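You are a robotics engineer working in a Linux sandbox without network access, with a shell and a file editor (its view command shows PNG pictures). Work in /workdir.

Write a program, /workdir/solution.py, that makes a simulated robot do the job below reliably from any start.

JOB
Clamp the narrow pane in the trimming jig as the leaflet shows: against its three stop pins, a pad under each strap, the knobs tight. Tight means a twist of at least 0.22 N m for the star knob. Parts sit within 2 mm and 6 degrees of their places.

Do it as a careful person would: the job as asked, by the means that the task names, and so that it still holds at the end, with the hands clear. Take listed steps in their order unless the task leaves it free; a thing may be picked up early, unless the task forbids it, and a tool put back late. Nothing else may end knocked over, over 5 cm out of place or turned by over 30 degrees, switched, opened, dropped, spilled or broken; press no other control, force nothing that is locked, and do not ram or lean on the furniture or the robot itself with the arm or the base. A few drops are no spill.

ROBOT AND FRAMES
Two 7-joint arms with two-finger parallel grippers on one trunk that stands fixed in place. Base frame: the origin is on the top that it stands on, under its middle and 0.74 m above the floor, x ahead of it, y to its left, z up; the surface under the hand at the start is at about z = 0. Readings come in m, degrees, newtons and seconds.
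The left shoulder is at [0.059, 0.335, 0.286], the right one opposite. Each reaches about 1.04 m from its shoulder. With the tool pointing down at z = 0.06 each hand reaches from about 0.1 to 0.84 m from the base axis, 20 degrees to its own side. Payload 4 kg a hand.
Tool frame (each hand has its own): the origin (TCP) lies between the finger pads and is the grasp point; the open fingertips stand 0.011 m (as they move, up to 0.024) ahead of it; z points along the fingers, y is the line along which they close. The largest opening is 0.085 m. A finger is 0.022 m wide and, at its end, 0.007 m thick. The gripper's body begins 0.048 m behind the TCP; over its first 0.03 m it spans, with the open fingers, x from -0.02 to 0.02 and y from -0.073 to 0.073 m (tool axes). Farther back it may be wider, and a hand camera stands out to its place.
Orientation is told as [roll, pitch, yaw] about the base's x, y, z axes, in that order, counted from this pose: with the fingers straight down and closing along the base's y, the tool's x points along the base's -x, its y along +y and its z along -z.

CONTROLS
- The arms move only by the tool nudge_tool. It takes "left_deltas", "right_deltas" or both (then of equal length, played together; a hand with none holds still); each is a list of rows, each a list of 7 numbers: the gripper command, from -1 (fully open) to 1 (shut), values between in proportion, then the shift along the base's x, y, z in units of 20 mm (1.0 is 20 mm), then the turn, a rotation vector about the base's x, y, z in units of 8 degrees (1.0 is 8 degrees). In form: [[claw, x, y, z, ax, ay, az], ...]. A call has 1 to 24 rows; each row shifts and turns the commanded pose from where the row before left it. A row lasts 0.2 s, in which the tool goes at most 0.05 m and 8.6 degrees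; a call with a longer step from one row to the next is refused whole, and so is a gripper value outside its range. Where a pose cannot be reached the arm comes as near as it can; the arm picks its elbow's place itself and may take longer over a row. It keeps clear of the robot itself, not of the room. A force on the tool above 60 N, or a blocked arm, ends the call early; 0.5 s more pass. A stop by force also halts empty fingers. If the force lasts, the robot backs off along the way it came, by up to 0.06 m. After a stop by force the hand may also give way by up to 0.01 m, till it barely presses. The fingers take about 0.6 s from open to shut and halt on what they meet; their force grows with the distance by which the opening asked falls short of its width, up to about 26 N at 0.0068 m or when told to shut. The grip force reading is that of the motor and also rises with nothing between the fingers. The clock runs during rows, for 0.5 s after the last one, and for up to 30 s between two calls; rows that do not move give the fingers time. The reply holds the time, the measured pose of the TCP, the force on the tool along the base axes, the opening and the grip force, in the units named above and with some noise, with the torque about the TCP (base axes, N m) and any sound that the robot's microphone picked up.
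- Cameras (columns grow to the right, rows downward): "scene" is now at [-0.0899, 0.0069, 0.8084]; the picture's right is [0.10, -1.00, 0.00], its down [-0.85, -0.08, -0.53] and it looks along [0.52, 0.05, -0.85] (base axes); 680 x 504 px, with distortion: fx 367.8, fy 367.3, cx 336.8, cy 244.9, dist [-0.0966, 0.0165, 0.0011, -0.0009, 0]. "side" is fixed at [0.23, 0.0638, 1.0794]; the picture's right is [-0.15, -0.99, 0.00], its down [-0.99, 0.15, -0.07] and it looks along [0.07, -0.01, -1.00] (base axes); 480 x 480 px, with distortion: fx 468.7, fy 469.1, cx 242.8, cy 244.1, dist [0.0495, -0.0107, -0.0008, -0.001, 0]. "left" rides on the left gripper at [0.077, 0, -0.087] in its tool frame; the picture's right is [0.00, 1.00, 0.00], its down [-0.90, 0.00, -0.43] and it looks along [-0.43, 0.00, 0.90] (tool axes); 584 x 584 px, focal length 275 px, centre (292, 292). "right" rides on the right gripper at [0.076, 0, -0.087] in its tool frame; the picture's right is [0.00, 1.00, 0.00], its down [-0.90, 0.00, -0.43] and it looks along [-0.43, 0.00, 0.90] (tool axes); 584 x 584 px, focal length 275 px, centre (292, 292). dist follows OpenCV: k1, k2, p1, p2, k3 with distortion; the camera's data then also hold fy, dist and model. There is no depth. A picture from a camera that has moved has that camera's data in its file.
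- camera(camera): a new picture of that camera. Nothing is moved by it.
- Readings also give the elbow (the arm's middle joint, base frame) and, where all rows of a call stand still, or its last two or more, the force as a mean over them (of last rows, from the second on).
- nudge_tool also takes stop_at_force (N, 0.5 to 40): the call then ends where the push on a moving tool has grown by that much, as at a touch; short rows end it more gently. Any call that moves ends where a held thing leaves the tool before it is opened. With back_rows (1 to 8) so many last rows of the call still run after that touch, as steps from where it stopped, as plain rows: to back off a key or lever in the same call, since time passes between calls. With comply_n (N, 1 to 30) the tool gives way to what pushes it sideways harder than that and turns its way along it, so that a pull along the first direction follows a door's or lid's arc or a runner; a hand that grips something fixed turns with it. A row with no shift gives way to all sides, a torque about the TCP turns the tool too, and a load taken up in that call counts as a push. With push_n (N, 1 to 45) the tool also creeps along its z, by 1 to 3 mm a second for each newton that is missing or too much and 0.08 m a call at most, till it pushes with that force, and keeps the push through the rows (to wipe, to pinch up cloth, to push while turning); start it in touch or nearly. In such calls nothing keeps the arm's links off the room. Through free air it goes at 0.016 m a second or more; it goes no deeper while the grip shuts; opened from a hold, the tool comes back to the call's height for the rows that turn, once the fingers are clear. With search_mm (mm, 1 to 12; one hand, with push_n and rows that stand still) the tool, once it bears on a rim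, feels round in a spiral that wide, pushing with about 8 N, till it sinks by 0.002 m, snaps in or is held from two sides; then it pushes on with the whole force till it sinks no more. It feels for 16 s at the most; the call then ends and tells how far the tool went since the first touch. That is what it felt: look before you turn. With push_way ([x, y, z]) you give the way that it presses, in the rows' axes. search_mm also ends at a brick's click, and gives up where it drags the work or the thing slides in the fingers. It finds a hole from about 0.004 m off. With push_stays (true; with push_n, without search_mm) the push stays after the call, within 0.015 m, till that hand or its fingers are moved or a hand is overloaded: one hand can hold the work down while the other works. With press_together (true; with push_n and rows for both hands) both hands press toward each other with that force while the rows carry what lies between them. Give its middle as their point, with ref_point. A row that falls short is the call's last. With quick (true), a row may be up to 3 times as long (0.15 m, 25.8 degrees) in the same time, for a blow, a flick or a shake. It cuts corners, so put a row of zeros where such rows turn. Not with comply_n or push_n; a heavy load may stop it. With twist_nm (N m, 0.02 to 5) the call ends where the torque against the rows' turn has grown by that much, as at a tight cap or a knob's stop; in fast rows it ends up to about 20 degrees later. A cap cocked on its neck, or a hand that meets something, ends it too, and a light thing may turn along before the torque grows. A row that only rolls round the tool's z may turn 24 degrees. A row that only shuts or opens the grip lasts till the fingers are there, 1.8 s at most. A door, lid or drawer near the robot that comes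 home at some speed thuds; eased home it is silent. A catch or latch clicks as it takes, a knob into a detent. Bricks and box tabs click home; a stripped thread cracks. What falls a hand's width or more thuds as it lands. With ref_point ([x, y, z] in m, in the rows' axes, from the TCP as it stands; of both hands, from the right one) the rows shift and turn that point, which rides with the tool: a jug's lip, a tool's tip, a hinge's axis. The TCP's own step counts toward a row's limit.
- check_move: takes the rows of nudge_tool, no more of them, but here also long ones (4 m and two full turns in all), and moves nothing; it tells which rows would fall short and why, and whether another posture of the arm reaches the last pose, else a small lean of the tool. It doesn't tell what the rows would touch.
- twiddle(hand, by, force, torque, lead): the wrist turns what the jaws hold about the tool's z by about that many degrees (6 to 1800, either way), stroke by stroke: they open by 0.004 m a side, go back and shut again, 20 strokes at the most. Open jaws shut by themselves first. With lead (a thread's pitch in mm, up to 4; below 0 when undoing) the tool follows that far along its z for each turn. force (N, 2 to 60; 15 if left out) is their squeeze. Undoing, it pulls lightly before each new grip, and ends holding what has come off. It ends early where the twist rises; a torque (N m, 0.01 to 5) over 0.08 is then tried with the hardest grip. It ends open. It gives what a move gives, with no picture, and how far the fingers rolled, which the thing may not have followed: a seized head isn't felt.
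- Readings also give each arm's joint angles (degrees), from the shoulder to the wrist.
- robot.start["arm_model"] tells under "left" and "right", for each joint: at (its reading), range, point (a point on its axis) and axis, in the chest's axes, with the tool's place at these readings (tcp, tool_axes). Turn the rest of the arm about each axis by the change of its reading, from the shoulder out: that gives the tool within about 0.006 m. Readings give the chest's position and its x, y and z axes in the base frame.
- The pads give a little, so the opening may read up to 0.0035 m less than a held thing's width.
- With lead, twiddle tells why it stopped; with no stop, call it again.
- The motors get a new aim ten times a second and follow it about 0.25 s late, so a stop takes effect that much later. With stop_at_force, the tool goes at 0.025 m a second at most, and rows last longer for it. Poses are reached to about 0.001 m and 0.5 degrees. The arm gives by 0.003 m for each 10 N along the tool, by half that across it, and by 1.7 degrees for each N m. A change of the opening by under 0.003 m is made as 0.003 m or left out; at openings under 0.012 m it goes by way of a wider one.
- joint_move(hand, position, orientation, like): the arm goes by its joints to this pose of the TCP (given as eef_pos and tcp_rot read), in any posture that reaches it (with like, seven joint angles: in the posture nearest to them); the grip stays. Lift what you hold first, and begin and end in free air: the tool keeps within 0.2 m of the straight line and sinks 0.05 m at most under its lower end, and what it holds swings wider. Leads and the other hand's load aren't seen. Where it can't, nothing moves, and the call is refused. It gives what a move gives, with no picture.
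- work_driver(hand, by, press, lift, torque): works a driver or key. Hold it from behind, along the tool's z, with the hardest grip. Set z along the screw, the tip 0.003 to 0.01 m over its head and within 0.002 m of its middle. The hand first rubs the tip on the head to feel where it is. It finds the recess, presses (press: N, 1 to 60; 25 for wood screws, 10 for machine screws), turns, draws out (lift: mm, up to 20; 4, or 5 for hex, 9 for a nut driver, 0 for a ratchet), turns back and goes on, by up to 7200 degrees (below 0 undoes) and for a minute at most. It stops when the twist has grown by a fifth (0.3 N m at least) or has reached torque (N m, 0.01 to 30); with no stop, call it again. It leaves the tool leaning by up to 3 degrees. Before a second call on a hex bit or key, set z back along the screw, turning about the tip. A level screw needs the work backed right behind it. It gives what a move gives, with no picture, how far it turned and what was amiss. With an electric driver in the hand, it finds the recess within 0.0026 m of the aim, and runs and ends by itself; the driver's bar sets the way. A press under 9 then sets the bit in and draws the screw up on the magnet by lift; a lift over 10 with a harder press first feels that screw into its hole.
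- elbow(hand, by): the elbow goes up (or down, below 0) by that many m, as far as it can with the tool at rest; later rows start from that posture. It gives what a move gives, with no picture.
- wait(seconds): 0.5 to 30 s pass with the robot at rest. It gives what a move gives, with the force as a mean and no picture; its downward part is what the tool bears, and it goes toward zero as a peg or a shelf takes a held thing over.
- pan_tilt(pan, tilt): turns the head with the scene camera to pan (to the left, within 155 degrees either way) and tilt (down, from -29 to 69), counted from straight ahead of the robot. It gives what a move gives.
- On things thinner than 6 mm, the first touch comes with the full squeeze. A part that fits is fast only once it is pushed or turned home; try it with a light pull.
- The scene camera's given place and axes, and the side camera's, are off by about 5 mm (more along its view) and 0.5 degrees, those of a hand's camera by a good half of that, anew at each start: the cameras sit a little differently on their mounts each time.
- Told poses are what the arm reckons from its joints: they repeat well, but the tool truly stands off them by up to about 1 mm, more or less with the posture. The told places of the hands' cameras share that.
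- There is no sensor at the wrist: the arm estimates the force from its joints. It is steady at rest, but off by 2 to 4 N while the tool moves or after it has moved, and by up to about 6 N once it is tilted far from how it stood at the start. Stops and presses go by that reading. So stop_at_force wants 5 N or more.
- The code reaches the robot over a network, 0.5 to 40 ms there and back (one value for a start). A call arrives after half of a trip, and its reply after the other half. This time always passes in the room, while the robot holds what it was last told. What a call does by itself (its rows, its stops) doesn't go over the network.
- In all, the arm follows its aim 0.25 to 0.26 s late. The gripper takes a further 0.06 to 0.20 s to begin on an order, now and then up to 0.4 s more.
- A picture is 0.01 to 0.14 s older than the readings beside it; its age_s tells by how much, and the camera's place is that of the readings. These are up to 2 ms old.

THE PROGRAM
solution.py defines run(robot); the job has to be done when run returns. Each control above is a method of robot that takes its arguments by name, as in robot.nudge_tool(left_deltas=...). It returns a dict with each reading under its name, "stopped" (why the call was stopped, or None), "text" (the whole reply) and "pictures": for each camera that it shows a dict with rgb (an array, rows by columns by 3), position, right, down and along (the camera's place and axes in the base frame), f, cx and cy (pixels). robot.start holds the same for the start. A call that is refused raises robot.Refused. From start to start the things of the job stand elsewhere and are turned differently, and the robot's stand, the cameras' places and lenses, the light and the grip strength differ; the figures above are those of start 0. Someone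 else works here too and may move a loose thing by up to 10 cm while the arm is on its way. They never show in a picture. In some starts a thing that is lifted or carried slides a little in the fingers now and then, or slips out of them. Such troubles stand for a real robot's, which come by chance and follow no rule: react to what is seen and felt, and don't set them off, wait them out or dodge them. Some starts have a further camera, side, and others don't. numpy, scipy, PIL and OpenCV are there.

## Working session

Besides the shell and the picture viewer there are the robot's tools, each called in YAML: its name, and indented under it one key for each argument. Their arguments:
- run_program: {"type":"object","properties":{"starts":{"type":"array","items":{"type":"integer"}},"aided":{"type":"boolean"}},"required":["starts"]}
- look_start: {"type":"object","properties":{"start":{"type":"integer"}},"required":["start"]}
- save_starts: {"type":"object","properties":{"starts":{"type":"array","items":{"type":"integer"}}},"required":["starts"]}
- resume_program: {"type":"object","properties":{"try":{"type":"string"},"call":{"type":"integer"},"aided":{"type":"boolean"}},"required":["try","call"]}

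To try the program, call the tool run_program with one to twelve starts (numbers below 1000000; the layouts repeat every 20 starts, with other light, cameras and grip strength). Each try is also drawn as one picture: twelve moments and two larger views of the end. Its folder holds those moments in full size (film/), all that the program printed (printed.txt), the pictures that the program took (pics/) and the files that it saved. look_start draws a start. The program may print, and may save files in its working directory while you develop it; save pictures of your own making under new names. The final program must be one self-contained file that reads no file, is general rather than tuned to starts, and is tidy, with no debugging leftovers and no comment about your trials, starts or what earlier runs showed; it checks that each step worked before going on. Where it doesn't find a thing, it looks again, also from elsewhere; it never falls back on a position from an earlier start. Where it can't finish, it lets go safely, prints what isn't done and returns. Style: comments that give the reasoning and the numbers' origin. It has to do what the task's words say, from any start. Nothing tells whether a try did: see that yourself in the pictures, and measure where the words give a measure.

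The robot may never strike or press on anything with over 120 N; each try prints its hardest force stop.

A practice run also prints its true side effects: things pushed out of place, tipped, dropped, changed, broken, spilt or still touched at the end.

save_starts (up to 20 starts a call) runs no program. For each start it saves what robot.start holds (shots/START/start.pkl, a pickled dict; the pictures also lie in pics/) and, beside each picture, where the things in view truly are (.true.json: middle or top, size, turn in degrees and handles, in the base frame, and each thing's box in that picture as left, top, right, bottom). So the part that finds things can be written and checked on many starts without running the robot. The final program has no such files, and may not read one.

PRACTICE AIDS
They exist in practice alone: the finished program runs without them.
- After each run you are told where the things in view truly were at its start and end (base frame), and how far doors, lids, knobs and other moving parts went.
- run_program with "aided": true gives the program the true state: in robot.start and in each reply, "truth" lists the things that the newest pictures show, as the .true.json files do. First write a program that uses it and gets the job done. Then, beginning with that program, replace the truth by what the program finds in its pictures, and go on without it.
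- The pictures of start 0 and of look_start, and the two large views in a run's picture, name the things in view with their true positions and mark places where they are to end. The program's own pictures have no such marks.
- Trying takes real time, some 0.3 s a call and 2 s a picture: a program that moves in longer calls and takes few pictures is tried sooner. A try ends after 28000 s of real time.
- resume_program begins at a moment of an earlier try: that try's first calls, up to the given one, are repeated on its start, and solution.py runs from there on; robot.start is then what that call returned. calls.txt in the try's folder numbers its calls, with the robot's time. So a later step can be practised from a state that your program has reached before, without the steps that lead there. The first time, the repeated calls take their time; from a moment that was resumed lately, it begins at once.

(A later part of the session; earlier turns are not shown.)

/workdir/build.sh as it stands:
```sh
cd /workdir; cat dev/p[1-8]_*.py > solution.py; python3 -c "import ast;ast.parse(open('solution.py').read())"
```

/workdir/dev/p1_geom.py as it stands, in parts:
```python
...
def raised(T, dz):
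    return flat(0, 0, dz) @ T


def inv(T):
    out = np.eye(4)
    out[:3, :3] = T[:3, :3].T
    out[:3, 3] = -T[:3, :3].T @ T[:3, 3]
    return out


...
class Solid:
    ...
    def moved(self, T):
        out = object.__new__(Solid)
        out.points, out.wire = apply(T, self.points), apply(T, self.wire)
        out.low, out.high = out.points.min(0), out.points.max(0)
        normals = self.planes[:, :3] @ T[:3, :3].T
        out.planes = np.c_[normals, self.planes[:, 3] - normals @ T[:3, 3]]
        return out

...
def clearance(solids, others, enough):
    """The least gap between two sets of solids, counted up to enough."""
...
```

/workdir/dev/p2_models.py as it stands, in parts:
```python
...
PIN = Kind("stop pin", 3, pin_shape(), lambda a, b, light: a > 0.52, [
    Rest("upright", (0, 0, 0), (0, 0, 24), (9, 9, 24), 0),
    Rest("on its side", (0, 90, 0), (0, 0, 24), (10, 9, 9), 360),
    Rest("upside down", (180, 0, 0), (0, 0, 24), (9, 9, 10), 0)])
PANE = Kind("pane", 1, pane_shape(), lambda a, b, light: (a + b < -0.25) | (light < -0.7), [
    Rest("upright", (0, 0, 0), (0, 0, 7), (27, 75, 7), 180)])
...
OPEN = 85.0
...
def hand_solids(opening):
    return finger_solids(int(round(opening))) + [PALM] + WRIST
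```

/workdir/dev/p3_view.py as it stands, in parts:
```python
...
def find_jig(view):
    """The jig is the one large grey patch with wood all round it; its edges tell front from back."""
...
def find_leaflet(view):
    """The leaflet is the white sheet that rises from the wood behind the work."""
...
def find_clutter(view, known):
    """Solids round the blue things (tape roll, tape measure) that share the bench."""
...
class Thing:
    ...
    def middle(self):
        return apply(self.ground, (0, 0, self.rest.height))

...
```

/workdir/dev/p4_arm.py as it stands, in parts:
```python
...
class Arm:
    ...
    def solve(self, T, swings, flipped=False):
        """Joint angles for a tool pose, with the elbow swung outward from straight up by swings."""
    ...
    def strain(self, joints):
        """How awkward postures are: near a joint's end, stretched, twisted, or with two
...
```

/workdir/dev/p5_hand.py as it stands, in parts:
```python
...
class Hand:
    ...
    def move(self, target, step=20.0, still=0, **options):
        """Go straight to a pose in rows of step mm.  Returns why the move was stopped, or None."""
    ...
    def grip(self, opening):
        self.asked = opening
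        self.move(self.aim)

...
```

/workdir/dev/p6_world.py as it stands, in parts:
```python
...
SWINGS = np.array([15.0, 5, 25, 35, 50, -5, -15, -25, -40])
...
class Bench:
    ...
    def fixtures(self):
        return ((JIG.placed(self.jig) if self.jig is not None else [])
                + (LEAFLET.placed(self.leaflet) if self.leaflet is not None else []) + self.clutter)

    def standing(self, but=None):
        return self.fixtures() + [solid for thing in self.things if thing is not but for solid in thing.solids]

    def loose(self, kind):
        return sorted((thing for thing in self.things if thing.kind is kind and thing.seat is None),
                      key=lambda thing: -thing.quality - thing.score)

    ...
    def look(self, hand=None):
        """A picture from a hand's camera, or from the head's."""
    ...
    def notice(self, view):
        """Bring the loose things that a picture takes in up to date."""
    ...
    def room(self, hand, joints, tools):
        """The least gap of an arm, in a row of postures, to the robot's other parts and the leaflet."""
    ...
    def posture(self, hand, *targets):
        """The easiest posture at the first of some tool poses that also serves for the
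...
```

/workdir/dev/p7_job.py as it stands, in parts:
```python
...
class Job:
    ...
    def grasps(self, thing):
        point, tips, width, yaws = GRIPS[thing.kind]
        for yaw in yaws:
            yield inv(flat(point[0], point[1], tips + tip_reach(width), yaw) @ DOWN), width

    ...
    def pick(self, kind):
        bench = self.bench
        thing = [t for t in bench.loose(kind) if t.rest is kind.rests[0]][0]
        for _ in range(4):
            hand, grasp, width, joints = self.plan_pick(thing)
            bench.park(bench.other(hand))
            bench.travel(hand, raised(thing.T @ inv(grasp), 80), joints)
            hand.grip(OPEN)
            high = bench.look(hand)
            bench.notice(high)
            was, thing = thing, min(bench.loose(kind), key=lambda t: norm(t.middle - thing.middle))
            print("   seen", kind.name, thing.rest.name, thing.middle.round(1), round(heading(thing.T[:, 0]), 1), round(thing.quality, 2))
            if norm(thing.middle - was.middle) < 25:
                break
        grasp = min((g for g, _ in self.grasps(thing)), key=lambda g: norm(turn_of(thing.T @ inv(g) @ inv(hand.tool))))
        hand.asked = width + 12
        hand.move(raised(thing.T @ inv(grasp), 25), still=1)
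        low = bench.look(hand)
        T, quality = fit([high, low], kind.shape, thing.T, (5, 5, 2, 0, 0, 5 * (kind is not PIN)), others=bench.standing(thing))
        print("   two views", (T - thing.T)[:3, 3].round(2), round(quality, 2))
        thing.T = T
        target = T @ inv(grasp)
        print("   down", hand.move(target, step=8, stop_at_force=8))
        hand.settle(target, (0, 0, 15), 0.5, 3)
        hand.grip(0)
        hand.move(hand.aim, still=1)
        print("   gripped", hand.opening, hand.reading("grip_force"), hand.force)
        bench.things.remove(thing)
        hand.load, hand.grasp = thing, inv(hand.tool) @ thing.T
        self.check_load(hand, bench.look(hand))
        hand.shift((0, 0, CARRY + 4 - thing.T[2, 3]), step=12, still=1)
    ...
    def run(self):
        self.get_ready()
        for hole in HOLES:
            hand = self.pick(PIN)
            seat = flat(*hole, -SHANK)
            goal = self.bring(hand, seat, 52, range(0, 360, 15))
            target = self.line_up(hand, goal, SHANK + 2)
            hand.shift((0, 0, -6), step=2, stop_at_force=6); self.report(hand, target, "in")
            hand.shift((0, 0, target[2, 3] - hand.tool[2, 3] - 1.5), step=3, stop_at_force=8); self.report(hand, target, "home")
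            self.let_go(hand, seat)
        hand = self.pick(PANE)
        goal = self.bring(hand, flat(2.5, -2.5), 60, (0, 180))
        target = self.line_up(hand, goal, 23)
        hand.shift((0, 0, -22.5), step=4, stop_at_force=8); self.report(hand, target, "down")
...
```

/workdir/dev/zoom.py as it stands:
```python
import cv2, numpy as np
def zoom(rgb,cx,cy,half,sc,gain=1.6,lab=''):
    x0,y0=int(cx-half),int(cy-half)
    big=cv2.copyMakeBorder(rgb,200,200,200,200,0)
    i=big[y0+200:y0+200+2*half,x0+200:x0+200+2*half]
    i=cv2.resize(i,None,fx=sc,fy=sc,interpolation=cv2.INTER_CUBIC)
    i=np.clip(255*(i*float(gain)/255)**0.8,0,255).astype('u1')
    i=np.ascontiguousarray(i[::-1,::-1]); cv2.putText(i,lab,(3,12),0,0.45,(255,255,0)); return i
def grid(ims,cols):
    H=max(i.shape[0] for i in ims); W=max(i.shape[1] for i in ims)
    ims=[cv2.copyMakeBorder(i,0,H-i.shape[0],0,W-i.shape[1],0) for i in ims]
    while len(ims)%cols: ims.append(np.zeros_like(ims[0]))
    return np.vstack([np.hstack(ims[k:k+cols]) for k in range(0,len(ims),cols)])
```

View /tmp/m.png

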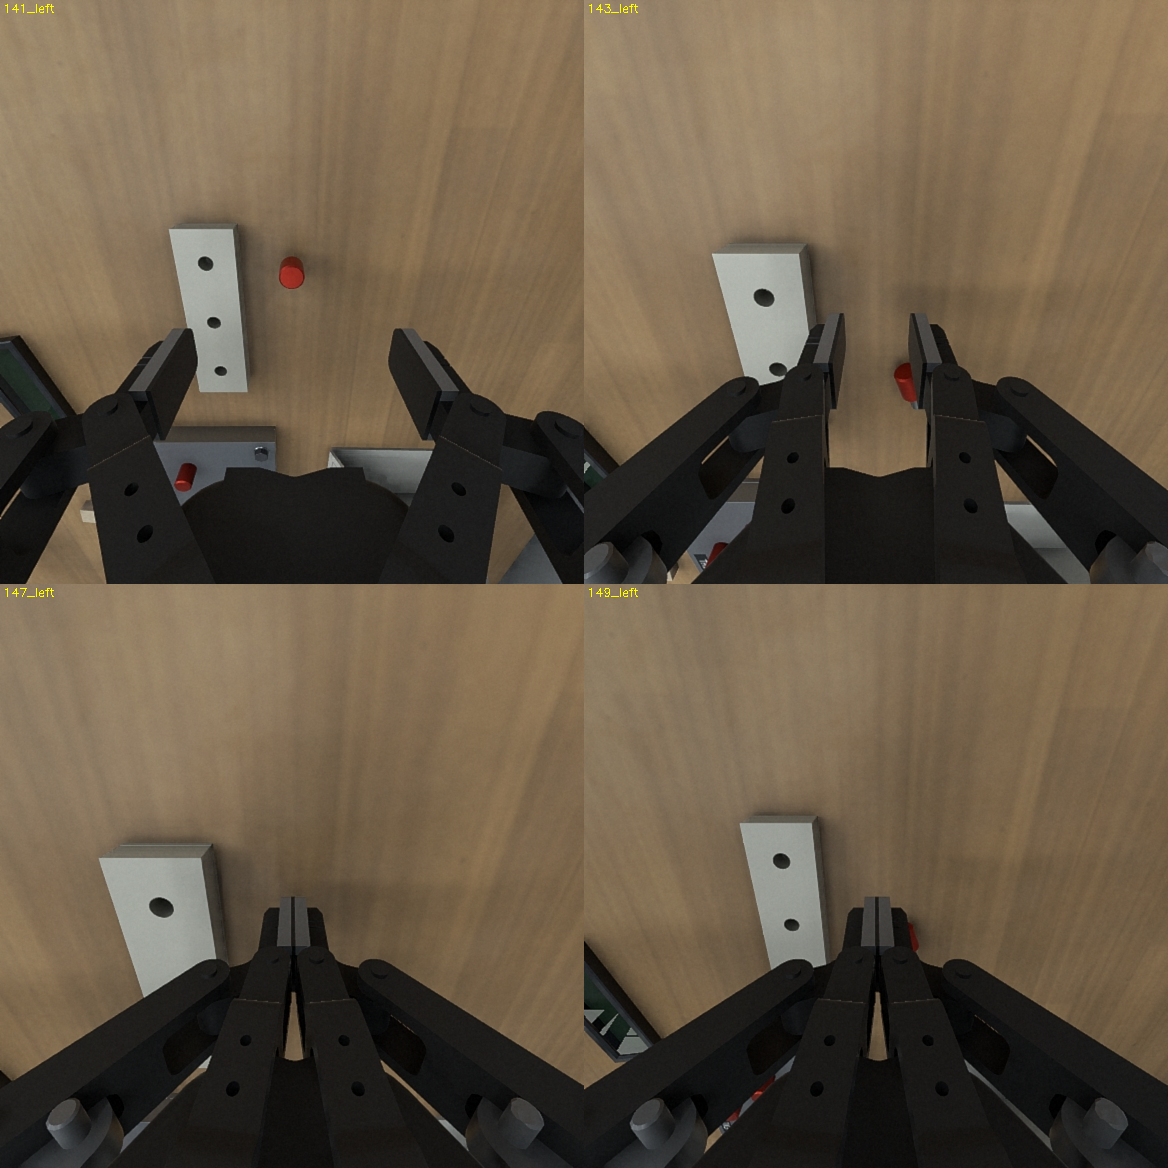

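```bash
cd /workdir; head -c 6000 all.txt; wc all.txt; cat dev/ld.py dev/t_detect.py
```

```text
== 0 ['scene', 'right', 'left', 'side'] [0.4072, 0.2134, 0.2948] [0.4491, -0.099, 0.2796] [5.6, 58.3] [-0.0, 0.0, 0.2859]
    ('leaflet', (0.602, -0.023, 0.133)) [0.42, 0.193, 0.265] -91.0 0 [0.0, 0.265] {}
    ('narrow framed pane', (0.208, 0.266, 0.005)) [0.15, 0.054, 0.01] -80.0 0 [0.0, 0.011] {}
    ('pin block', (0.405, 0.37, 0.01)) [0.15, 0.044, 0.02] -90.0 0 [0.0, 0.02] {}
    ('plywood pad', (0.214, 0.067, 0.006)) [0.04, 0.028, 0.012] 170.0 0 [0.0, 0.012] {}
    ('plywood pad', (0.265, -0.182, 0.006)) [0.04, 0.028, 0.012] 146.0 0 [0.0, 0.012] {}
    ('short clamp strap', (0.305, -0.061, 0.006)) [0.022, 0.093, 0.012] -93.0 0 [0.0, 0.012] {}
    ('short clamp strap', (0.424, -0.09, 0.006)) [0.022, 0.093, 0.012] -36.0 0 [0.0, 0.012] {}
    ('star knob', (0.25, -0.293, 0.011)) [0.034, 0.034, 0.022] 73.0 0 [0.0, 0.022] {}
    ('star knob', (0.345, -0.218, 0.011)) [0.034, 0.034, 0.022] -38.0 0 [0.0, 0.022] {}
    ('stop pin', (0.341, 0.265, 0.017)) [0.018, 0.018, 0.034] 166.0 0 [0.0, 0.034] {}
    ('stop pin', (0.467, 0.415, 0.017)) [0.018, 0.018, 0.034] 75.0 0 [0.0, 0.034] {}
    ('stop pin', (0.623, 0.27, 0.017)) [0.018, 0.018, 0.034] -155.0 0 [0.0, 0.034] {}
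== 1 ['scene', 'right', 'left', 'side'] [0.425, 0.1753, 0.2779] [0.4927, -0.2302, 0.2886] [-16.3, 68.8] [0.0, 0.0, 0.2859]
    ('leaflet', (0.568, -0.04, 0.133)) [0.42, 0.193, 0.265] -95.0 0 [0.0, 0.265] {}
    ('narrow framed pane', (0.099, 0.165, 0.005)) [0.15, 0.054, 0.01] 33.0 0 [0.0, 0.011] {}
    ('pin block', (0.355, 0.32, 0.01)) [0.15, 0.044, 0.02] -90.0 0 [0.0, 0.02] {}
    ('plywood pad', (0.132, -0.185, 0.006)) [0.04, 0.028, 0.012] 59.0 0 [0.0, 0.012] {}
    ('plywood pad', (0.141, 0.051, 0.006)) [0.04, 0.028, 0.012] 128.0 0 [0.0, 0.012] {}
    ('short clamp strap', (0.269, -0.159, 0.006)) [0.022, 0.093, 0.012] 54.0 0 [0.0, 0.012] {}
    ('short clamp strap', (0.388, -0.186, 0.006)) [0.022, 0.093, 0.012] -61.0 0 [0.0, 0.012] {}
    ('star knob', (0.17, -0.313, 0.011)) [0.034, 0.034, 0.022] -134.0 0 [0.0, 0.022] {}
    ('star knob', (0.306, -0.369, 0.011)) [0.034, 0.034, 0.022] -79.0 0 [0.0, 0.022] {}
    ('stop pin', (0.286, 0.277, 0.017)) [0.018, 0.018, 0.034] -149.0 0 [0.0, 0.034] {}
    ('stop pin', (0.423, 0.266, 0.017)) [0.018, 0.018, 0.034] -134.0 0 [0.0, 0.034] {}
    ('stop pin', (0.466, 0.204, 0.017)) [0.018, 0.018, 0.034] -169.0 0 [0.0, 0.034] {}
    ('tape measure', (0.675, -0.43, 0.033)) [0.072, 0.032, 0.067] -115.0 1 [0.0, 0.067] {}
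== 2 ['scene', 'right', 'left', 'side'] [0.4348, 0.1493, 0.3271] [0.4617, -0.2869, 0.3439] [5.3, 67.6] [-0.0001, -0.0001, 0.2859]
    ('leaflet', (0.609, -0.068, 0.133)) [0.42, 0.193, 0.265] -97.0 0 [0.0, 0.265] {}
    ('narrow framed pane', (0.186, 0.257, 0.005)) [0.15, 0.054, 0.01] 64.0 0 [0.0, 0.011] {}
    ('pin block', (0.405, 0.27, 0.01)) [0.15, 0.044, 0.02] -90.0 0 [0.0, 0.02] {}
    ('plywood pad', (0.179, -0.129, 0.006)) [0.04, 0.028, 0.012] -104.0 0 [0.0, 0.012] {}
    ('plywood pad', (0.21, -0.229, 0.006)) [0.04, 0.028, 0.012] -9.0 0 [0.0, 0.012] {}
    ('short clamp strap', (0.26, -0.299, 0.006)) [0.022, 0.093, 0.012] -65.0 0 [0.0, 0.012] {}
    ('short clamp strap', (0.37, -0.218, 0.006)) [0.022, 0.093, 0.012] 96.0 0 [0.0, 0.012] {}
    ('star knob', (0.3, -0.457, 0.011)) [0.034, 0.034, 0.022] 108.0 0 [0.0, 0.022] {}
    ('star knob', (0.443, -0.353, 0.011)) [0.034, 0.034, 0.022] -54.0 0 [0.0, 0.022] {}
    ('stop pin', (0.328, 0.415, 0.017)) [0.018, 0.018, 0.034] -137.0 0 [0.0, 0.034] {}
    ('stop pin', (0.425, 0.184, 0.017)) [0.018, 0.018, 0.034] -83.0 0 [0.0, 0.034] {}
    ('stop pin', (0.512, 0.236, 0.017)) [0.018, 0.018, 0.034] 70.0 0 [0.0, 0.034] {}
== 3 ['scene', 'right', 'left', 'side'] [0.3566, 0.1192, 0.3729] [0.4944, -0.2261, 0.312] [6.9, 62.0] [0.0001, -0.0, 0.2857]
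    ('leaflet', (0.678, -0.124, 0.133)) [0.42, 0.193, 0.265] -81.0 0 [0.0, 0.265] {}
    ('narrow framed pane', (0.267, 0.246, 0.005)) [0.15, 0.054, 0.01] -88.0 0 [0.0, 0.011] {}
    ('pin block', (0.405, 0.27, 0.01)) [0.15, 0.044, 0.02] -90.0 0 [0.0, 0.02] {}
    ('plywood pad', (0.203, -0.042, 0.006)) [0.04, 0.028, 0.012] 37.0 0 [0.0, 0.012] {}
    ('plywood pad', (0.209, -0.186, 0.006)) [0.04, 0.028, 0.012] -93.0 0 [0.0, 0.012] {}
    ('short clamp strap', (0.321, -0.273, 0.006)) [0.022, 0.093, 0.012] -40.0 0 [0.0, 0.012] {}
    ('short clamp strap', (0.436, -0.19, 0.006)) [0.022, 0.093, 0.012] 101.0 0 [0.0, 0.012] {}
    ('star knob', (0.179, -0.321, 0.011)) [0.034, 0.034, 0.022] 1.0 0 [0.0, 0.022] {}
    ('star knob', (0.452, -0.336, 0.011)) [0.034, 0.034, 0.022] -145.0 0 [0.0, 0.022] {}
    ('stop pin', (0.333, 0.309, 0.017)) [0.018, 0.018, 0.034] 121.0 0 [0.0, 0.034] {}
    ('stop pin', (0.508, 0.125, 0.017)) [0.018, 0.018, 0.034] -28.0 0 [0.0, 0.034] {}
    ('stop pin', (0.581, 0.191, 0.017)) [0.018, 0.018, 0.034] 97.0 0 [0.0, 0.034] {}
    ('tape measure', (0.725, -0.48, 0.033)) [0.072, 0.032, 0.067] -115.0 1 [0.0, 0.067] {}
== 4 ['scene', 'right', 'left', 'side'] [0.4264, 0.1724, 0.3181] [0.4334, -0.1538, 0.3259] [6.6, 60.8] [0.0001, -0.0, 0.2859]
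    ('leaflet', (0.678, 0.079, 0.133)) [0.42, 0.193, 0.265] -85.0 0 [0.0, 0.265] {}
    ('narrow framed pane', (0.276, 0.31, 0.005)) [0.15, 0.054, 0.01] -84.0 0 [0.0, 0.011] {}
    ('pin block', (0.405, 0.27, 0.01)) [0.15, 0.044, 0.02] -90.0 0 [0.0, 0.02] {}
    ('plywood pad', (0.217, -0.059, 0.006)) [0.04, 0.028, 0.012] -28.0 0 [0.0, 0.012] {}
    ('plywood pad', (0.31, -0.285, 0.006)) [0.04, 0.028, 0.012] 109.0 0 [0.0, 0.012] {}
    ('short clamp strap', (0.339, -0.195, 0.006)) [0.022, 0.093, 0.012] -67.0 0 [0.0, 0.012] {}
    ('short clamp strap', (0.473, -0.201, 0.006)) [0.022, 0.093, 0.012] -83.0 0 [0.0, 0.012] {}
    ('star knob', (0.216, -0.216, 0.011)) [0.034, 0.034, 0.022] 149.0 0 [0.0, 0.022] {}
    ('star knob', (0.381, -0.28, 0.011)) [0.034, 0.034, 0.022] 31.0 0 [0.0, 0.022] {}
    ('stop pin', (0.42, 0.162, 0.009)) [0.018, 0.018, 0.034] -175.0 90 [-0.002, 0.019] {}
    ('stop pin', (0.48, 0.219, 0.017)) [0.018, 0.018, 0.03  270  3977 27933 all.txt
import pickle, cv2, numpy as np, sys
def load(run):
    L=pickle.load(open(f'/workdir/runs/{run}/log.pkl','rb'))
    for l in L: l['pic']['rgb']=cv2.imdecode(l['png'],1)[:,:,::-1].copy()
    return L
import pickle, json, glob, time, sys
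for f in ('p1_geom','p2_models','p3_view','p4_arm','zoom'): exec(open(f'/workdir/dev/{f}.py').read())
np.set_printoptions(precision=1,suppress=True,linewidth=200)
NAME={'stop pin':PIN,'narrow framed pane':PANE,'plywood pad':PAD,'short clamp strap':STRAP,'star knob':KNOB,'pin block':BLOCK}
def tool_of(st,h):
    T=np.eye(4); T[:3,:3]=Rotation.from_euler('xyz',st[h+'_tcp_rot'],degrees=True).as_matrix()@np.diag([-1.,1,-1]); T[:3,3]=1000*np.array(st[h+'_eef_pos']); return T
def truth(s):
    T={}
    for f in glob.glob(f'/workdir/shots/{s}/pics/*.true.json'):
        for t in json.load(open(f))['things']: T[(t['name'],tuple(t['centre']))]=t
    return list(T.values())
if __name__=='__main__':
  cams=sys.argv[1].split(',')
  for s in map(int,sys.argv[2:]):
    st=pickle.load(open(f'/workdir/shots/{s}/start.pkl','rb')); Th=truth(s)
    arms={h:Arm(st['arm_model'][h],1000*np.array(st['chest position'])) for h in ('left','right')}
    def body(own):
        out=list(TRUNK)
        for h in arms:
            out+=arms[h].links(st[h+'_joint angles'])[:1 if h==own else 3]+[x.moved(tool_of(st,h)) for x in (finger_solids(85)+[PALM] if h==own else hand_solids(85))]
        return out
    t0=time.time(); v=View(st['pictures']['scene'],body(None)); J=find_jig(v); Lf=find_leaflet(v)
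    tl=[t for t in Th if t['name']=='leaflet'][0]; TL=flat(1000*tl['centre'][0],1000*tl['centre'][1],0,tl['yaw']+90)@flat(-96.5,0)
    print('==',s,'jig',J[:3,3],round(heading(J[:,0]),1),'leaflet err',None if Lf is None else (Lf[:2,3]-TL[:2,3],round(heading(Lf[:,0])-heading(TL[:,0]),1)),'t %.1f'%(time.time()-t0), 'fk %.1f'%norm(arms['left'].chain(st['left_joint angles'])[2][0,:3,3]-tool_of(st,'left')[:3,3]))
    for cam in cams:
        t0=time.time(); v=View(st['pictures'][cam],body(cam)); known=JIG.placed(J)+LEAFLET.placed(Lf); out=[]
        for kind in KINDS:
            F=find_parts(v,kind,known if kind is not PIN else JIG.placed(J)+LEAFLET.placed(Lf),lambda k,r,m:[0])
            tt=[t for t in Th if NAME.get(t['name']) is kind]
            for f in F:
                c=apply(f.T,(-6.5,0,0) if kind is STRAP else (0,0,17) if kind is PIN else (0,0,0))[:2]; d=[norm(c-1000*np.array(t['centre'][:2])) for t in tt]; t=tt[int(np.argmin(d))]
                dy=wrap(heading(f.T[:,0])-t['yaw']-{STRAP:90,KNOB:0}.get(kind,90),f.rest.period) if f.rest.period else 0
                out.append('%s%s(%.0f,%.0f|%.2f,%.2f)%s'%('FALSE:' if min(d)>20 else '',kind.name.split()[-1],min(d),dy,f.score,f.quality,'' if f.rest.name=='upright' else f.rest.name))
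                if f.quality>0.4: known=known+f.solids
            for t in tt:
                p=1000*np.array([t['centre']])
                if v.sees(p)[0] and not any(norm(f.middle[:2]-p[0,:2])<20 for f in F) and norm((p[0]-v.eye)[:2])<1.2*v.eye[2]: out.append('MISS:'+kind.name)
        print(' ',cam,'%.1fs'%(time.time()-t0),' '.join(out))
```

```bash
cd /workdir; python3 - <<'E'
s=open('dev/p7_job.py').read()
s=s.replace('''        thing.T = T
        target = T @ inv(grasp)
        print("   down"''','''        if quality < 0.5:
            hand.move(raised(hand.aim, 55)); hand.grip(OPEN); bench.notice(bench.look(hand))
            for t in bench.things: print("   ", t.kind.name, t.rest.name, t.middle.round(), round(t.score, 2), round(t.quality, 2))
            return self.pick(kind)
        thing.T = T
        target = T @ inv(grasp)
        print("   down"''')
s=s.replace('''        thing = [t for t in bench.loose(kind) if t.rest is kind.rests[0]][0]
''','''        thing = ([t for t in bench.loose(kind) if t.rest is kind.rests[0]] + [None])[0]
        if thing is None: return None
''')
s=s.replace('''            hand = self.pick(PIN)
''','''            hand = self.pick(PIN)
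            if hand is None: continue
''')
open('dev/p7_job.py','w').write(s)
E
sh build.sh
```

```text
(no output)
```

run_program:
  starts: [3]

```text
start 3: the program crashed; ended at 203 s after 139 calls; force stops 0; side effects: none; picture: runs/005_start3/film.png
truly, at the start (base frame, m): stop pin middle [0.333, 0.309, 0.017], turned 121.0 degrees; stop pin middle [0.581, 0.191, 0.017], turned 97.0 degrees; stop pin middle [0.508, 0.125, 0.017], turned -28.0 degrees; narrow framed pane middle [0.267, 0.246, 0.005], turned -88.0 degrees; plywood pad middle [0.203, -0.042, 0.006], turned 37.0 degrees; short clamp strap middle [0.436, -0.19, 0.006], turned 101.0 degrees; plywood pad middle [0.209, -0.186, 0.006], turned -93.0 degrees; short clamp strap middle [0.321, -0.273, 0.006], turned -40.0 degrees; star knob middle [0.179, -0.321, 0.011], turned 1.0 degrees; star knob middle [0.452, -0.336, 0.011], turned -145.0 degrees; leaflet middle [0.678, -0.124, 0.133], turned -81.0 degrees; pin block middle [0.405, 0.27, 0.01], turned -90.0 degrees; tape measure middle [0.725, -0.48, 0.033], turned -115.0 degrees
truly, at the end (base frame, m): stop pin middle [0.319, -0.05, 0.023], turned 79.0 degrees; stop pin middle [0.355, 0.084, 0.023], turned 67.0 degrees; stop pin middle [0.319, 0.049, 0.023], turned -57.0 degrees; narrow framed pane middle [0.267, 0.246, 0.005], turned -88.0 degrees; plywood pad middle [0.203, -0.042, 0.006], turned 37.0 degrees; short clamp strap middle [0.436, -0.19, 0.006], turned 101.0 degrees; plywood pad middle [0.209, -0.186, 0.006], turned -93.0 degrees; short clamp strap middle [0.321, -0.273, 0.006], turned -40.0 degrees; star knob middle [0.179, -0.321, 0.011], turned 1.0 degrees; star knob middle [0.452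, -0.336, 0.011], turned -145.0 degrees; pin block middle [0.405, 0.27, 0.01], turned -90.0 degrees; leaflet middle [0.678, -0.124, 0.133], turned -81.0 degrees
0.  ]
   gripped 18.1 37.5 [ 0.   0.2 -1.4]
      [pic 25 call 118]
      load [-1.    1.01  1.19] [-0.06  1.04 -0.02] 0.71 18.1
      [pic 26 call 120]
      load [ 0.15  0.11 -0.33] [ 0.15 -0.44 -0.01] 0.85 18.1
      hop [329. 188.  99.] [  1.  24. -36. 129.  26.  34.  27.] off [-0.  1.  0. -1.  1.  0. -0.] [ 0.  -0.7  0.1] 185.4
      hop [324.  67.  99.] [ 24.  29. -30. 117.  23.  40.  29.] off [ 0.  1.  1. -0.  1. -0. -0.] [ 0.   0.  -0.1] 187.1
      hop [319. -53. 100.] [ 40.  37. -24.  99.  20.  49.  31.] off [-0.  1.  0. -0.  0. -0.  0.] [-0.1 -0.3 -0.7] 188.6
      [pic 27 call 125]
      load [ 0.5  -0.25 -0.11] [ 0.09 -0.26  0.01] 0.91 18.1
      [pic 28 call 127]
      load [-0.45 -0.18  0.33] [-0.03  0.87  0.01] 0.88 18.1
      jig [-0.24  0.42 -0.08] 0.32 0.88
      settle [-0.29  0.19 -3.54] [ 0.99 -0.21  0.11]
      settle [-0.54  0.23 -0.16] [-0.03 -0.15  0.1 ]
      settle [ 0.56 -0.07  0.34] [-0.03 -0.15  0.1 ]
      settle [-0.54  0.23 -0.06] [-0.03 -0.15  0.1 ]
      settle [ 0.76  0.23 -0.66] [-0.03 -0.15  0.1 ]
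      settle [-0.34 -0.97  0.54] [-0.03 -0.15  0.1 ]
    in [ 0.76  0.04 11.87] F [-2.1 -0.2  2.5] [ 0.23 -0.25  0.02] 18.1 None []
    home [ 0.48  0.36 11.67] F [-1.8  0.2 -0.5] [ 0.11 -0.24  0.1 ] 18.1 stopped in row 3 (left hand): the force on the tool changed by as much as was asked; the commanded pose now lies on the row's line, as far along as the tool got ["stopped in row 3 (left hand): the force on the tool changed by as much as was asked; the commanded pose now lies on the row's line, as far along as the tool got"]
      [pic 29 call 139]
      jig [-0.37  0.29 -0.05] 0.32 0.88
   seated stop pin [ 0.98  4.29 11.65] -45.1 0.37
real 143 cpu 14
Traceback (most recent call last):
  File "solution.py", line 1436, in run
    try: _run(rec)
         ~~~~^^^^^
  File "solution.py", line 1414, in run
    Job(robot).run()
    ~~~~~~~~~~~~~~^^
  File "solution.py", line 1375, in run
    hand = self.pick(PANE)
  File "solution.py", line 1280, in pick
    hand, grasp, width, joints = self.plan_pick(thing)
                                 ~~~~~~~~~~~~~~^^^^^^^
  File "solution.py", line 1272, in plan_pick
    raise Trouble(f"no hand can get at the {thing.kind.name}")
<run_path>.Trouble: no hand can get at the pane
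```

```bash
cd /workdir; grep -v "hop\|\[pic" runs/005_start3/printed.txt | cut -c1-200 | head -90
```

```text
      cal view [356.8  -2.3  21.1] 0.9
      cal view [352.8  -2.8  21.1] 0.89
      cal view [352.2   0.9  21.5] 0.92
      cal view [356.1   1.5  21.4] 0.91
   cal right [ 0.48 -1.8   0.51  0.05  0.42 -0.04 -1.7  -2.13  0.22] 0.16 [354.42  -0.66  20.  ]
      cal view [354.6   0.1  20.6] 0.89
      cal view [353.3  -1.4  20.8] 0.91
      cal view [355.   -2.3  21. ] 0.93
      cal view [356.   -1.1  20.9] 0.89
   cal left [-1.43 -0.16  0.93 -0.08  0.07 -0.03 -1.29 -0.07  0.06] 0.17 [354.69  -1.23  20.  ]
    pin block upright [407. 271.  19.] 0.77 0.9
    pane upright [267. 245.   7.] 0.87 0.55
    stop pin upright [585. 191.  24.] 0.72 0.92
    stop pin upright [334. 310.  24.] 0.72 0.89
    stop pin upright [511. 125.  24.] 0.67 0.91
    star knob upright [ 181. -324.   18.] 1.0 0.82
    star knob upright [ 457. -340.   18.] 0.88 0.77
    pad upright [ 211. -188.   11.] 1.0 0.8
    pad upright [204. -44.  11.] 1.0 0.78
    strap upright [ 325. -276.   10.] 0.81 0.88
    strap upright [ 440. -193.   10.] 0.7 0.79
   seen stop pin upright [581.4 189.9  24. ] -0.0 0.96
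   two views [-0.1  -0.05 -0.11] 0.94
   down None
      settle [-0.08 -0.32 -0.2 ] [0.1 0.1 0.1]
   gripped 18.1 37.7 [-1.6  0.  -0.6]
      load [-0.52  0.23  0.79] [ 0.05  0.69 -0.  ] 0.94 18.1
      load [-0.17 -0.08 -0.14] [ 0.11 -0.39  0.  ] 0.93 18.1
      load [-0.37  0.33  0.2 ] [-0.08  0.25 -0.02] 0.95 18.1
      load [0.15 0.   0.18] [ 0.07  0.63 -0.  ] 0.92 18.1
      jig [ 0.59 -0.14  0.12] 0.32 0.88
      settle [ 0.63  0.08 -3.44] [-0.57  0.38  0.  ]
      settle [-0.38 -0.74 -0.25] [-0.06 -0.14  0.01]
      settle [-0.48  0.36 -0.15] [-0.06 -0.14  0.01]
      settle [ 0.72  0.36 -0.15] [-0.06 -0.14  0.01]
      settle [-0.48 -0.44  0.25] [-0.06 -0.14  0.01]
      settle [0.62 0.26 0.35] [-0.06 -0.14  0.01]
    in [ 0.3  -0.16 10.56] F [ 0.6 -1.4  1.1] [-0.14  0.05  0.11] 18.1 None []
    home [ 0.2  -0.16 -1.44] F [-3.4 -2.9  2.7] [ 0.08 -0.56  0.16] 18.1 None []
      jig [ 0.5   0.03 -0.17] 0.33 0.88
   seated stop pin [ 0.05 -0.35 -1.15] -30.1 0.98
   seen stop pin upright [507.5 124.   24. ] -0.0 0.95
   two views [ 0.11 -0.12  0.68] 0.95
   down None
      settle [-0.16 -0.04  0.1 ] [-0.  0. -0.]
   gripped 17.6 38.4 [-1.9 -2.5  1.7]
      load [-0.54  0.55  1.31] [-0.06  0.9   0.  ] 0.81 17.6
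      load [-0.05 -0.21  0.14] [ 0.09 -0.54  0.  ] 0.85 17.6
      load [-0.03 -0.04  0.35] [ 0.11 -0.03  0.  ] 0.86 17.6
      load [-0.13 -0.02  0.41] [0.02 0.92 0.  ] 0.85 17.6
      jig [ 0.35  0.4  -0.07] 0.36 0.84
      settle [ 0.3   0.65 -3.86] [ 0.96 -0.04 -0.04]
      settle [ 0.23  0.19 -0.17] [-0.05  0.06 -0.14]
      settle [ 0.13  0.19 -0.27] [-0.05  0.06 -0.14]
    in [-0.03  0.58  9.37] F [-2.1  1.6 -0.4] [-0.19 -0.42  0.15] 17.6 None []
    home [ 0.17  0.51 -1.23] F [-0.1 -1.4 -0.1] [0.17 0.04 0.04] 17.6 None []
      jig [0.22 0.35 0.04] 0.37 0.88
   seated stop pin [ 0.39  0.47 -1.32] -29.9 0.96
   seen stop pin upright [333.2 308.4  24. ] -0.0 0.92
   two views [ 0.18 -0.    0.14] 0.91
   down None
      settle [ 0.71 -0.01 -0.45] [-0.21 -0.24 -0.  ]
      settle [-0.69  0.29 -0.15] [-0.21 -0.24 -0.  ]
      settle [ 0.31 -0.61  0.35] [-0.21 -0.24 -0.  ]
   gripped 18.1 37.5 [ 0.   0.2 -1.4]
      load [-1.    1.01  1.19] [-0.06  1.04 -0.02] 0.71 18.1
      load [ 0.15  0.11 -0.33] [ 0.15 -0.44 -0.01] 0.85 18.1
      load [ 0.5  -0.25 -0.11] [ 0.09 -0.26  0.01] 0.91 18.1
      load [-0.45 -0.18  0.33] [-0.03  0.87  0.01] 0.88 18.1
      jig [-0.24  0.42 -0.08] 0.32 0.88
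      settle [-0.29  0.19 -3.54] [ 0.99 -0.21  0.11]
      settle [-0.54  0.23 -0.16] [-0.03 -0.15  0.1 ]
      settle [ 0.56 -0.07  0.34] [-0.03 -0.15  0.1 ]
      settle [-0.54  0.23 -0.06] [-0.03 -0.15  0.1 ]
      settle [ 0.76  0.23 -0.66] [-0.03 -0.15  0.1 ]
      settle [-0.34 -0.97  0.54] [-0.03 -0.15  0.1 ]
    in [ 0.76  0.04 11.87] F [-2.1 -0.2  2.5] [ 0.23 -0.25  0.02] 18.1 None []
    home [ 0.48  0.36 11.67] F [-1.8  0.2 -0.5] [ 0.11 -0.24  0.1 ] 18.1 stopped in row 3 (left hand): the force on the tool changed by as much as was asked; the commanded pose now lies on the row's l
      jig [-0.37  0.29 -0.05] 0.32 0.88
   seated stop pin [ 0.98  4.29 11.65] -45.1 0.37
real 143 cpu 14
Traceback (most recent call last):
  File "solution.py", line 1436, in run
    try: _run(rec)
         ~~~~^^^^^
  File "solution.py", line 1414, in run
```

View /workdir/runs/005_start3/film.png

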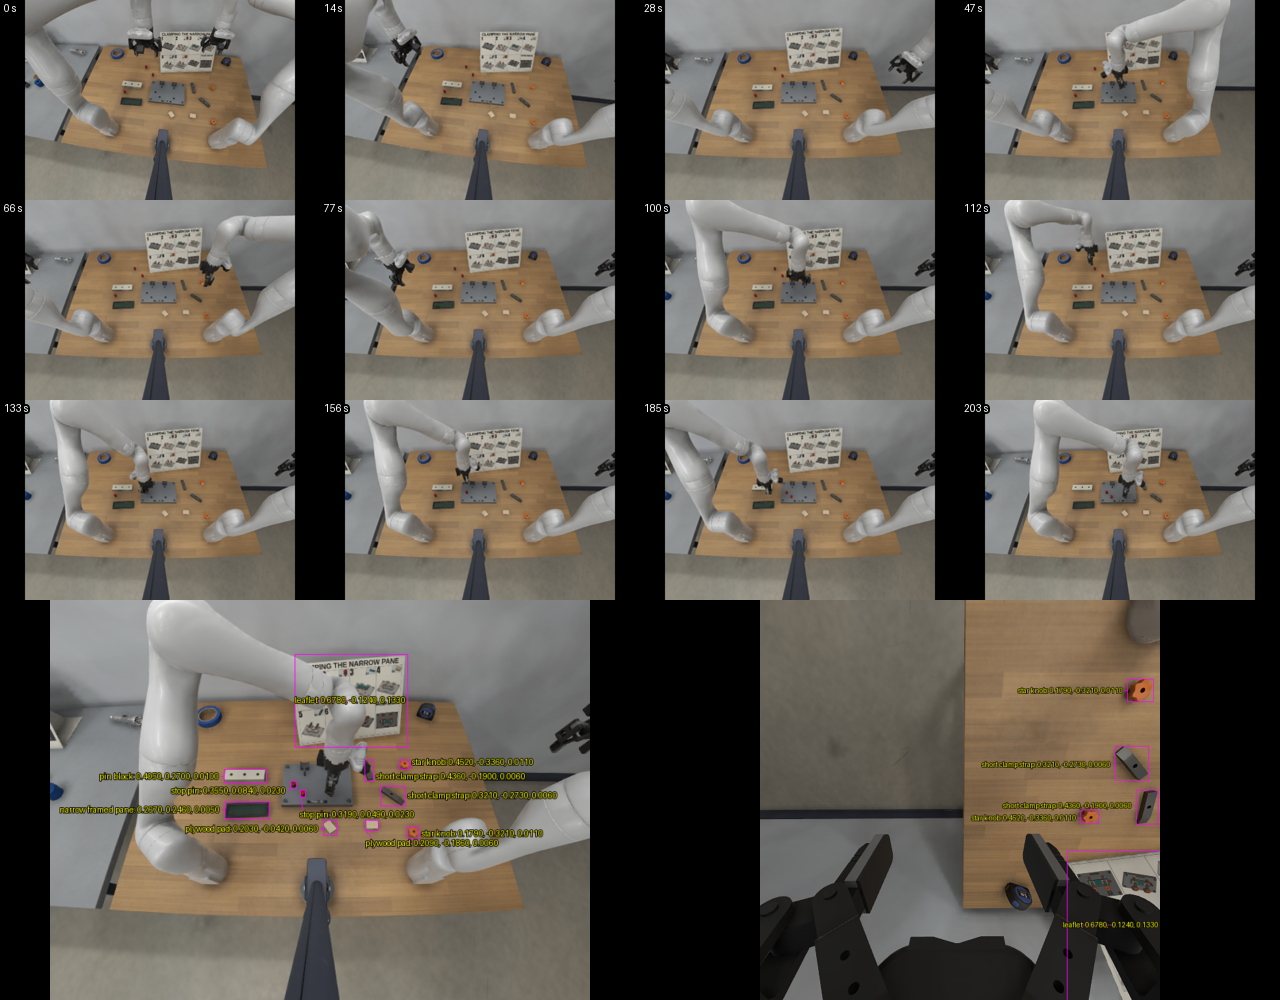

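```bash
cd /workdir; cat > dev/replay.py <<'E'
import pickle, json, glob, cv2, numpy as np, sys, os
exec(''.join(open(f).read() for f in sorted(glob.glob('/workdir/dev/p[1-7]_*.py'))))
exec(open('/workdir/dev/zoom.py').read())
np.set_printoptions(precision=2,suppress=True,linewidth=200)
def load(run):
    d=glob.glob(f'/workdir/runs/{run}_*')[0]
    L=pickle.load(open(d+'/log.pkl','rb'))
    fs=[f for f in sorted(glob.glob(d+'/pics/*.png'),key=lambda f:int(os.path.basename(f).split('_')[0])) if not os.path.basename(f).startswith('000_')]
    for l,f in zip(L['log'],fs): l['file']=f
    return L
def picture(l):
    p=json.load(open(l['file'][:-4]+'.json')); p['rgb']=cv2.imread(l['file'])[:,:,::-1].copy(); return p
class Fake:
    class Refused(Exception): pass
    def __init__(s,L):
        s.L=L; s.start=dict(L['log'][0]['read'],arm_model=L['arm_model']); s.i=0
    def camera(s,camera): 
        l=s.L['log'][s.i]; return dict(pictures={camera:picture(l)})
def at(bench,i):
    bench.robot.i=i; l=bench.robot.L['log'][i]; bench.readings.update(l['read'])
    h={h.side:h for h in bench.hands}.get(l['cam'])
    return bench.look(h)
E
cat runs/005_start3/pics/014_scene.json | head -c 600; echo
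cat > /tmp/t.py <<'E'
exec(open('/workdir/dev/replay.py').read())
L=load('005'); job=Job(Fake(L)); b=job.bench
v=at(b,0); b.jig=find_jig(v); b.leaflet=find_leaflet(v); b.clutter=find_clutter(v,b.fixtures()); print([(s.low,s.high) for s in b.clutter])
b.notice(v)
for i in (9,16,23):
    b.notice(at(b,i))
    for t in b.things: print("   ", t.kind.name, t.rest.name, t.middle.round(), round(t.score, 2), round(t.quality, 2))
    print()
at(b,29)
th=b.loose(PANE)[0]
for g,w in job.grasps(th):
    T=th.T@inv(g); print(clearance([s.moved(T) for s in hand_solids(w + 10)], b.standing(th), 10))
    for h in b.hands:
        print(h.side,b.posture(h,raised(T,80),T))
        for fl in (0,1):
            j=h.arm.solve(T,SWINGS,fl); print(j[:3].round(),h.arm.strain(j), b.room(h,j[:1],T[None]))
print(b.hands[0].arm.low,b.hands[0].arm.high)
E
python3 /tmp/t.py
```

```text
{"position": [-0.094, 0.0, 0.804], "right": [0.0006, -1.0, 0.0], "down": [-0.8827, -0.0005, -0.4699], "along": [0.4699, 0.0003, -0.8827], "f": 314.4, "cx": 336.8, "cy": 244.9, "fy": 314.0, "dist": [-0.0966, 0.0165, 0.0011, -0.0009, 0], "model": "radial", "age_s": 0.035}
[(array([633.25, 411.25,   0.  ]), array([757.25, 535.25,  70.  ])), (array([ 684.06, -553.15,    0.  ]), array([ 808.06, -429.15,   70.  ]))]
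    pin block upright [408. 274.  19.] 0.74 0.9
    stop pin upright [335. 312.  24.] 0.72 0.9
    star knob upright [ 182. -322.   18.] 1.0 0.82
    star knob upright [ 457. -338.   18.] 0.94 0.77
    pad upright [ 212. -186.   11.] 1.0 0.8
    pad upright [205. -41.  11.] 0.95 0.78
    strap upright [ 325. -274.   10.] 0.81 0.88
    strap upright [ 441. -190.   10.] 0.7 0.78
    stop pin upright [583. 190.  24.] 0.89 0.95
    stop pin upright [509. 123.  24.] 0.67 0.95

    pin block upright [408. 274.  19.] 0.74 0.9
    stop pin upright [335. 312.  24.] 0.72 0.9
    star knob upright [ 182. -322.   18.] 1.0 0.82
    star knob upright [ 457. -338.   18.] 0.94 0.77
    pad upright [ 212. -186.   11.] 1.0 0.8
    pad upright [205. -41.  11.] 0.95 0.78
    strap upright [ 325. -274.   10.] 0.81 0.88
    strap upright [ 441. -190.   10.] 0.7 0.78
    stop pin upright [507. 123.  24.] 0.89 0.94

    star knob upright [ 182. -322.   18.] 1.0 0.82
    star knob upright [ 457. -338.   18.] 0.94 0.77
    pad upright [ 212. -186.   11.] 1.0 0.8
    pad upright [205. -41.  11.] 0.95 0.78
    strap upright [ 325. -274.   10.] 0.81 0.88
    strap upright [ 441. -190.   10.] 0.7 0.78
    stop pin upright [507. 123.  24.] 0.89 0.94
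    pin block upright [404. 268.  19.] 0.84 0.73
    pane upright [266. 244.   7.] 1.0 0.74
    stop pin upright [332. 308.  24.] 0.89 0.93

10
left (None, inf)
[[  3.  34. -27. 148.  84.  15. -23.]
 [ 16.  31.  -9. 148.  76.   5. -13.]
 [ -7.  38. -42. 148.  85.  25. -26.]] [inf inf inf inf inf inf inf inf inf] 98.1493036563292
[[-177.  -34.  153.  148.   84.   15.  -23.]
 [-164.  -31.  171.  148.   76.    5.  -13.]
 [ 173.  -38.  138.  148.   85.   25.  -26.]] [inf inf inf inf inf inf inf inf inf] 98.1493036563292
right (None, inf)
[[  62.   58.  -18.   68.   18.   56. -169.]
 [  68.   57.   -6.   68.    6.   55. -162.]
 [  57.   60.  -29.   68.   29.   59. -176.]] [ inf 1.22  inf  inf  inf 0.34 0.01 0.   0.  ] -42.4108992496902
[[-118.  -58.  162.   68.   18.   56. -169.]
 [-112.  -57.  174.   68.    6.   55. -162.]
 [-123.  -60.  151.   68.   29.   59. -176.]] [ inf  inf  inf  inf  inf  inf 9.83 6.57 3.97] -42.41089924969049
10
left (None, inf)
[[  3.  34. -27. 148.  84.  15. 157.]
 [ 16.  31.  -9. 148.  76.   5. 167.]
 [ -7.  38. -42. 148.  85.  25. 154.]] [inf inf inf inf inf inf inf inf inf] 94.85028184719508
[[-177.  -34.  153.  148.   84.   15.  157.]
 [-164.  -31.  171.  148.   76.    5.  167.]
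 [ 173.  -38.  138.  148.   85.   25.  154.]] [inf inf inf inf inf inf inf inf inf] 94.85028184719508
right (None, inf)
[[ 62.  58. -18.  68.  18.  56.  11.]
 [ 68.  57.  -6.  68.   6.  55.  18.]
 [ 57.  60. -29.  68.  29.  59.   4.]] [0. 0. 0. 0. 0. 0. 0. 0. 0.] -42.4108992496902
[[-118.  -58.  162.   68.   18.   56.   11.]
 [-112.  -57.  174.   68.    6.   55.   18.]
 [-123.  -60.  151.   68.   29.   59.    4.]] [9.82  inf 6.57 4.7  2.74  inf 9.82 6.57 3.97] -42.41089924969003
[-175. -126. -175.    2. -175. -117. -175.] [175. 126. 175. 145. 175. 117. 175.]
```

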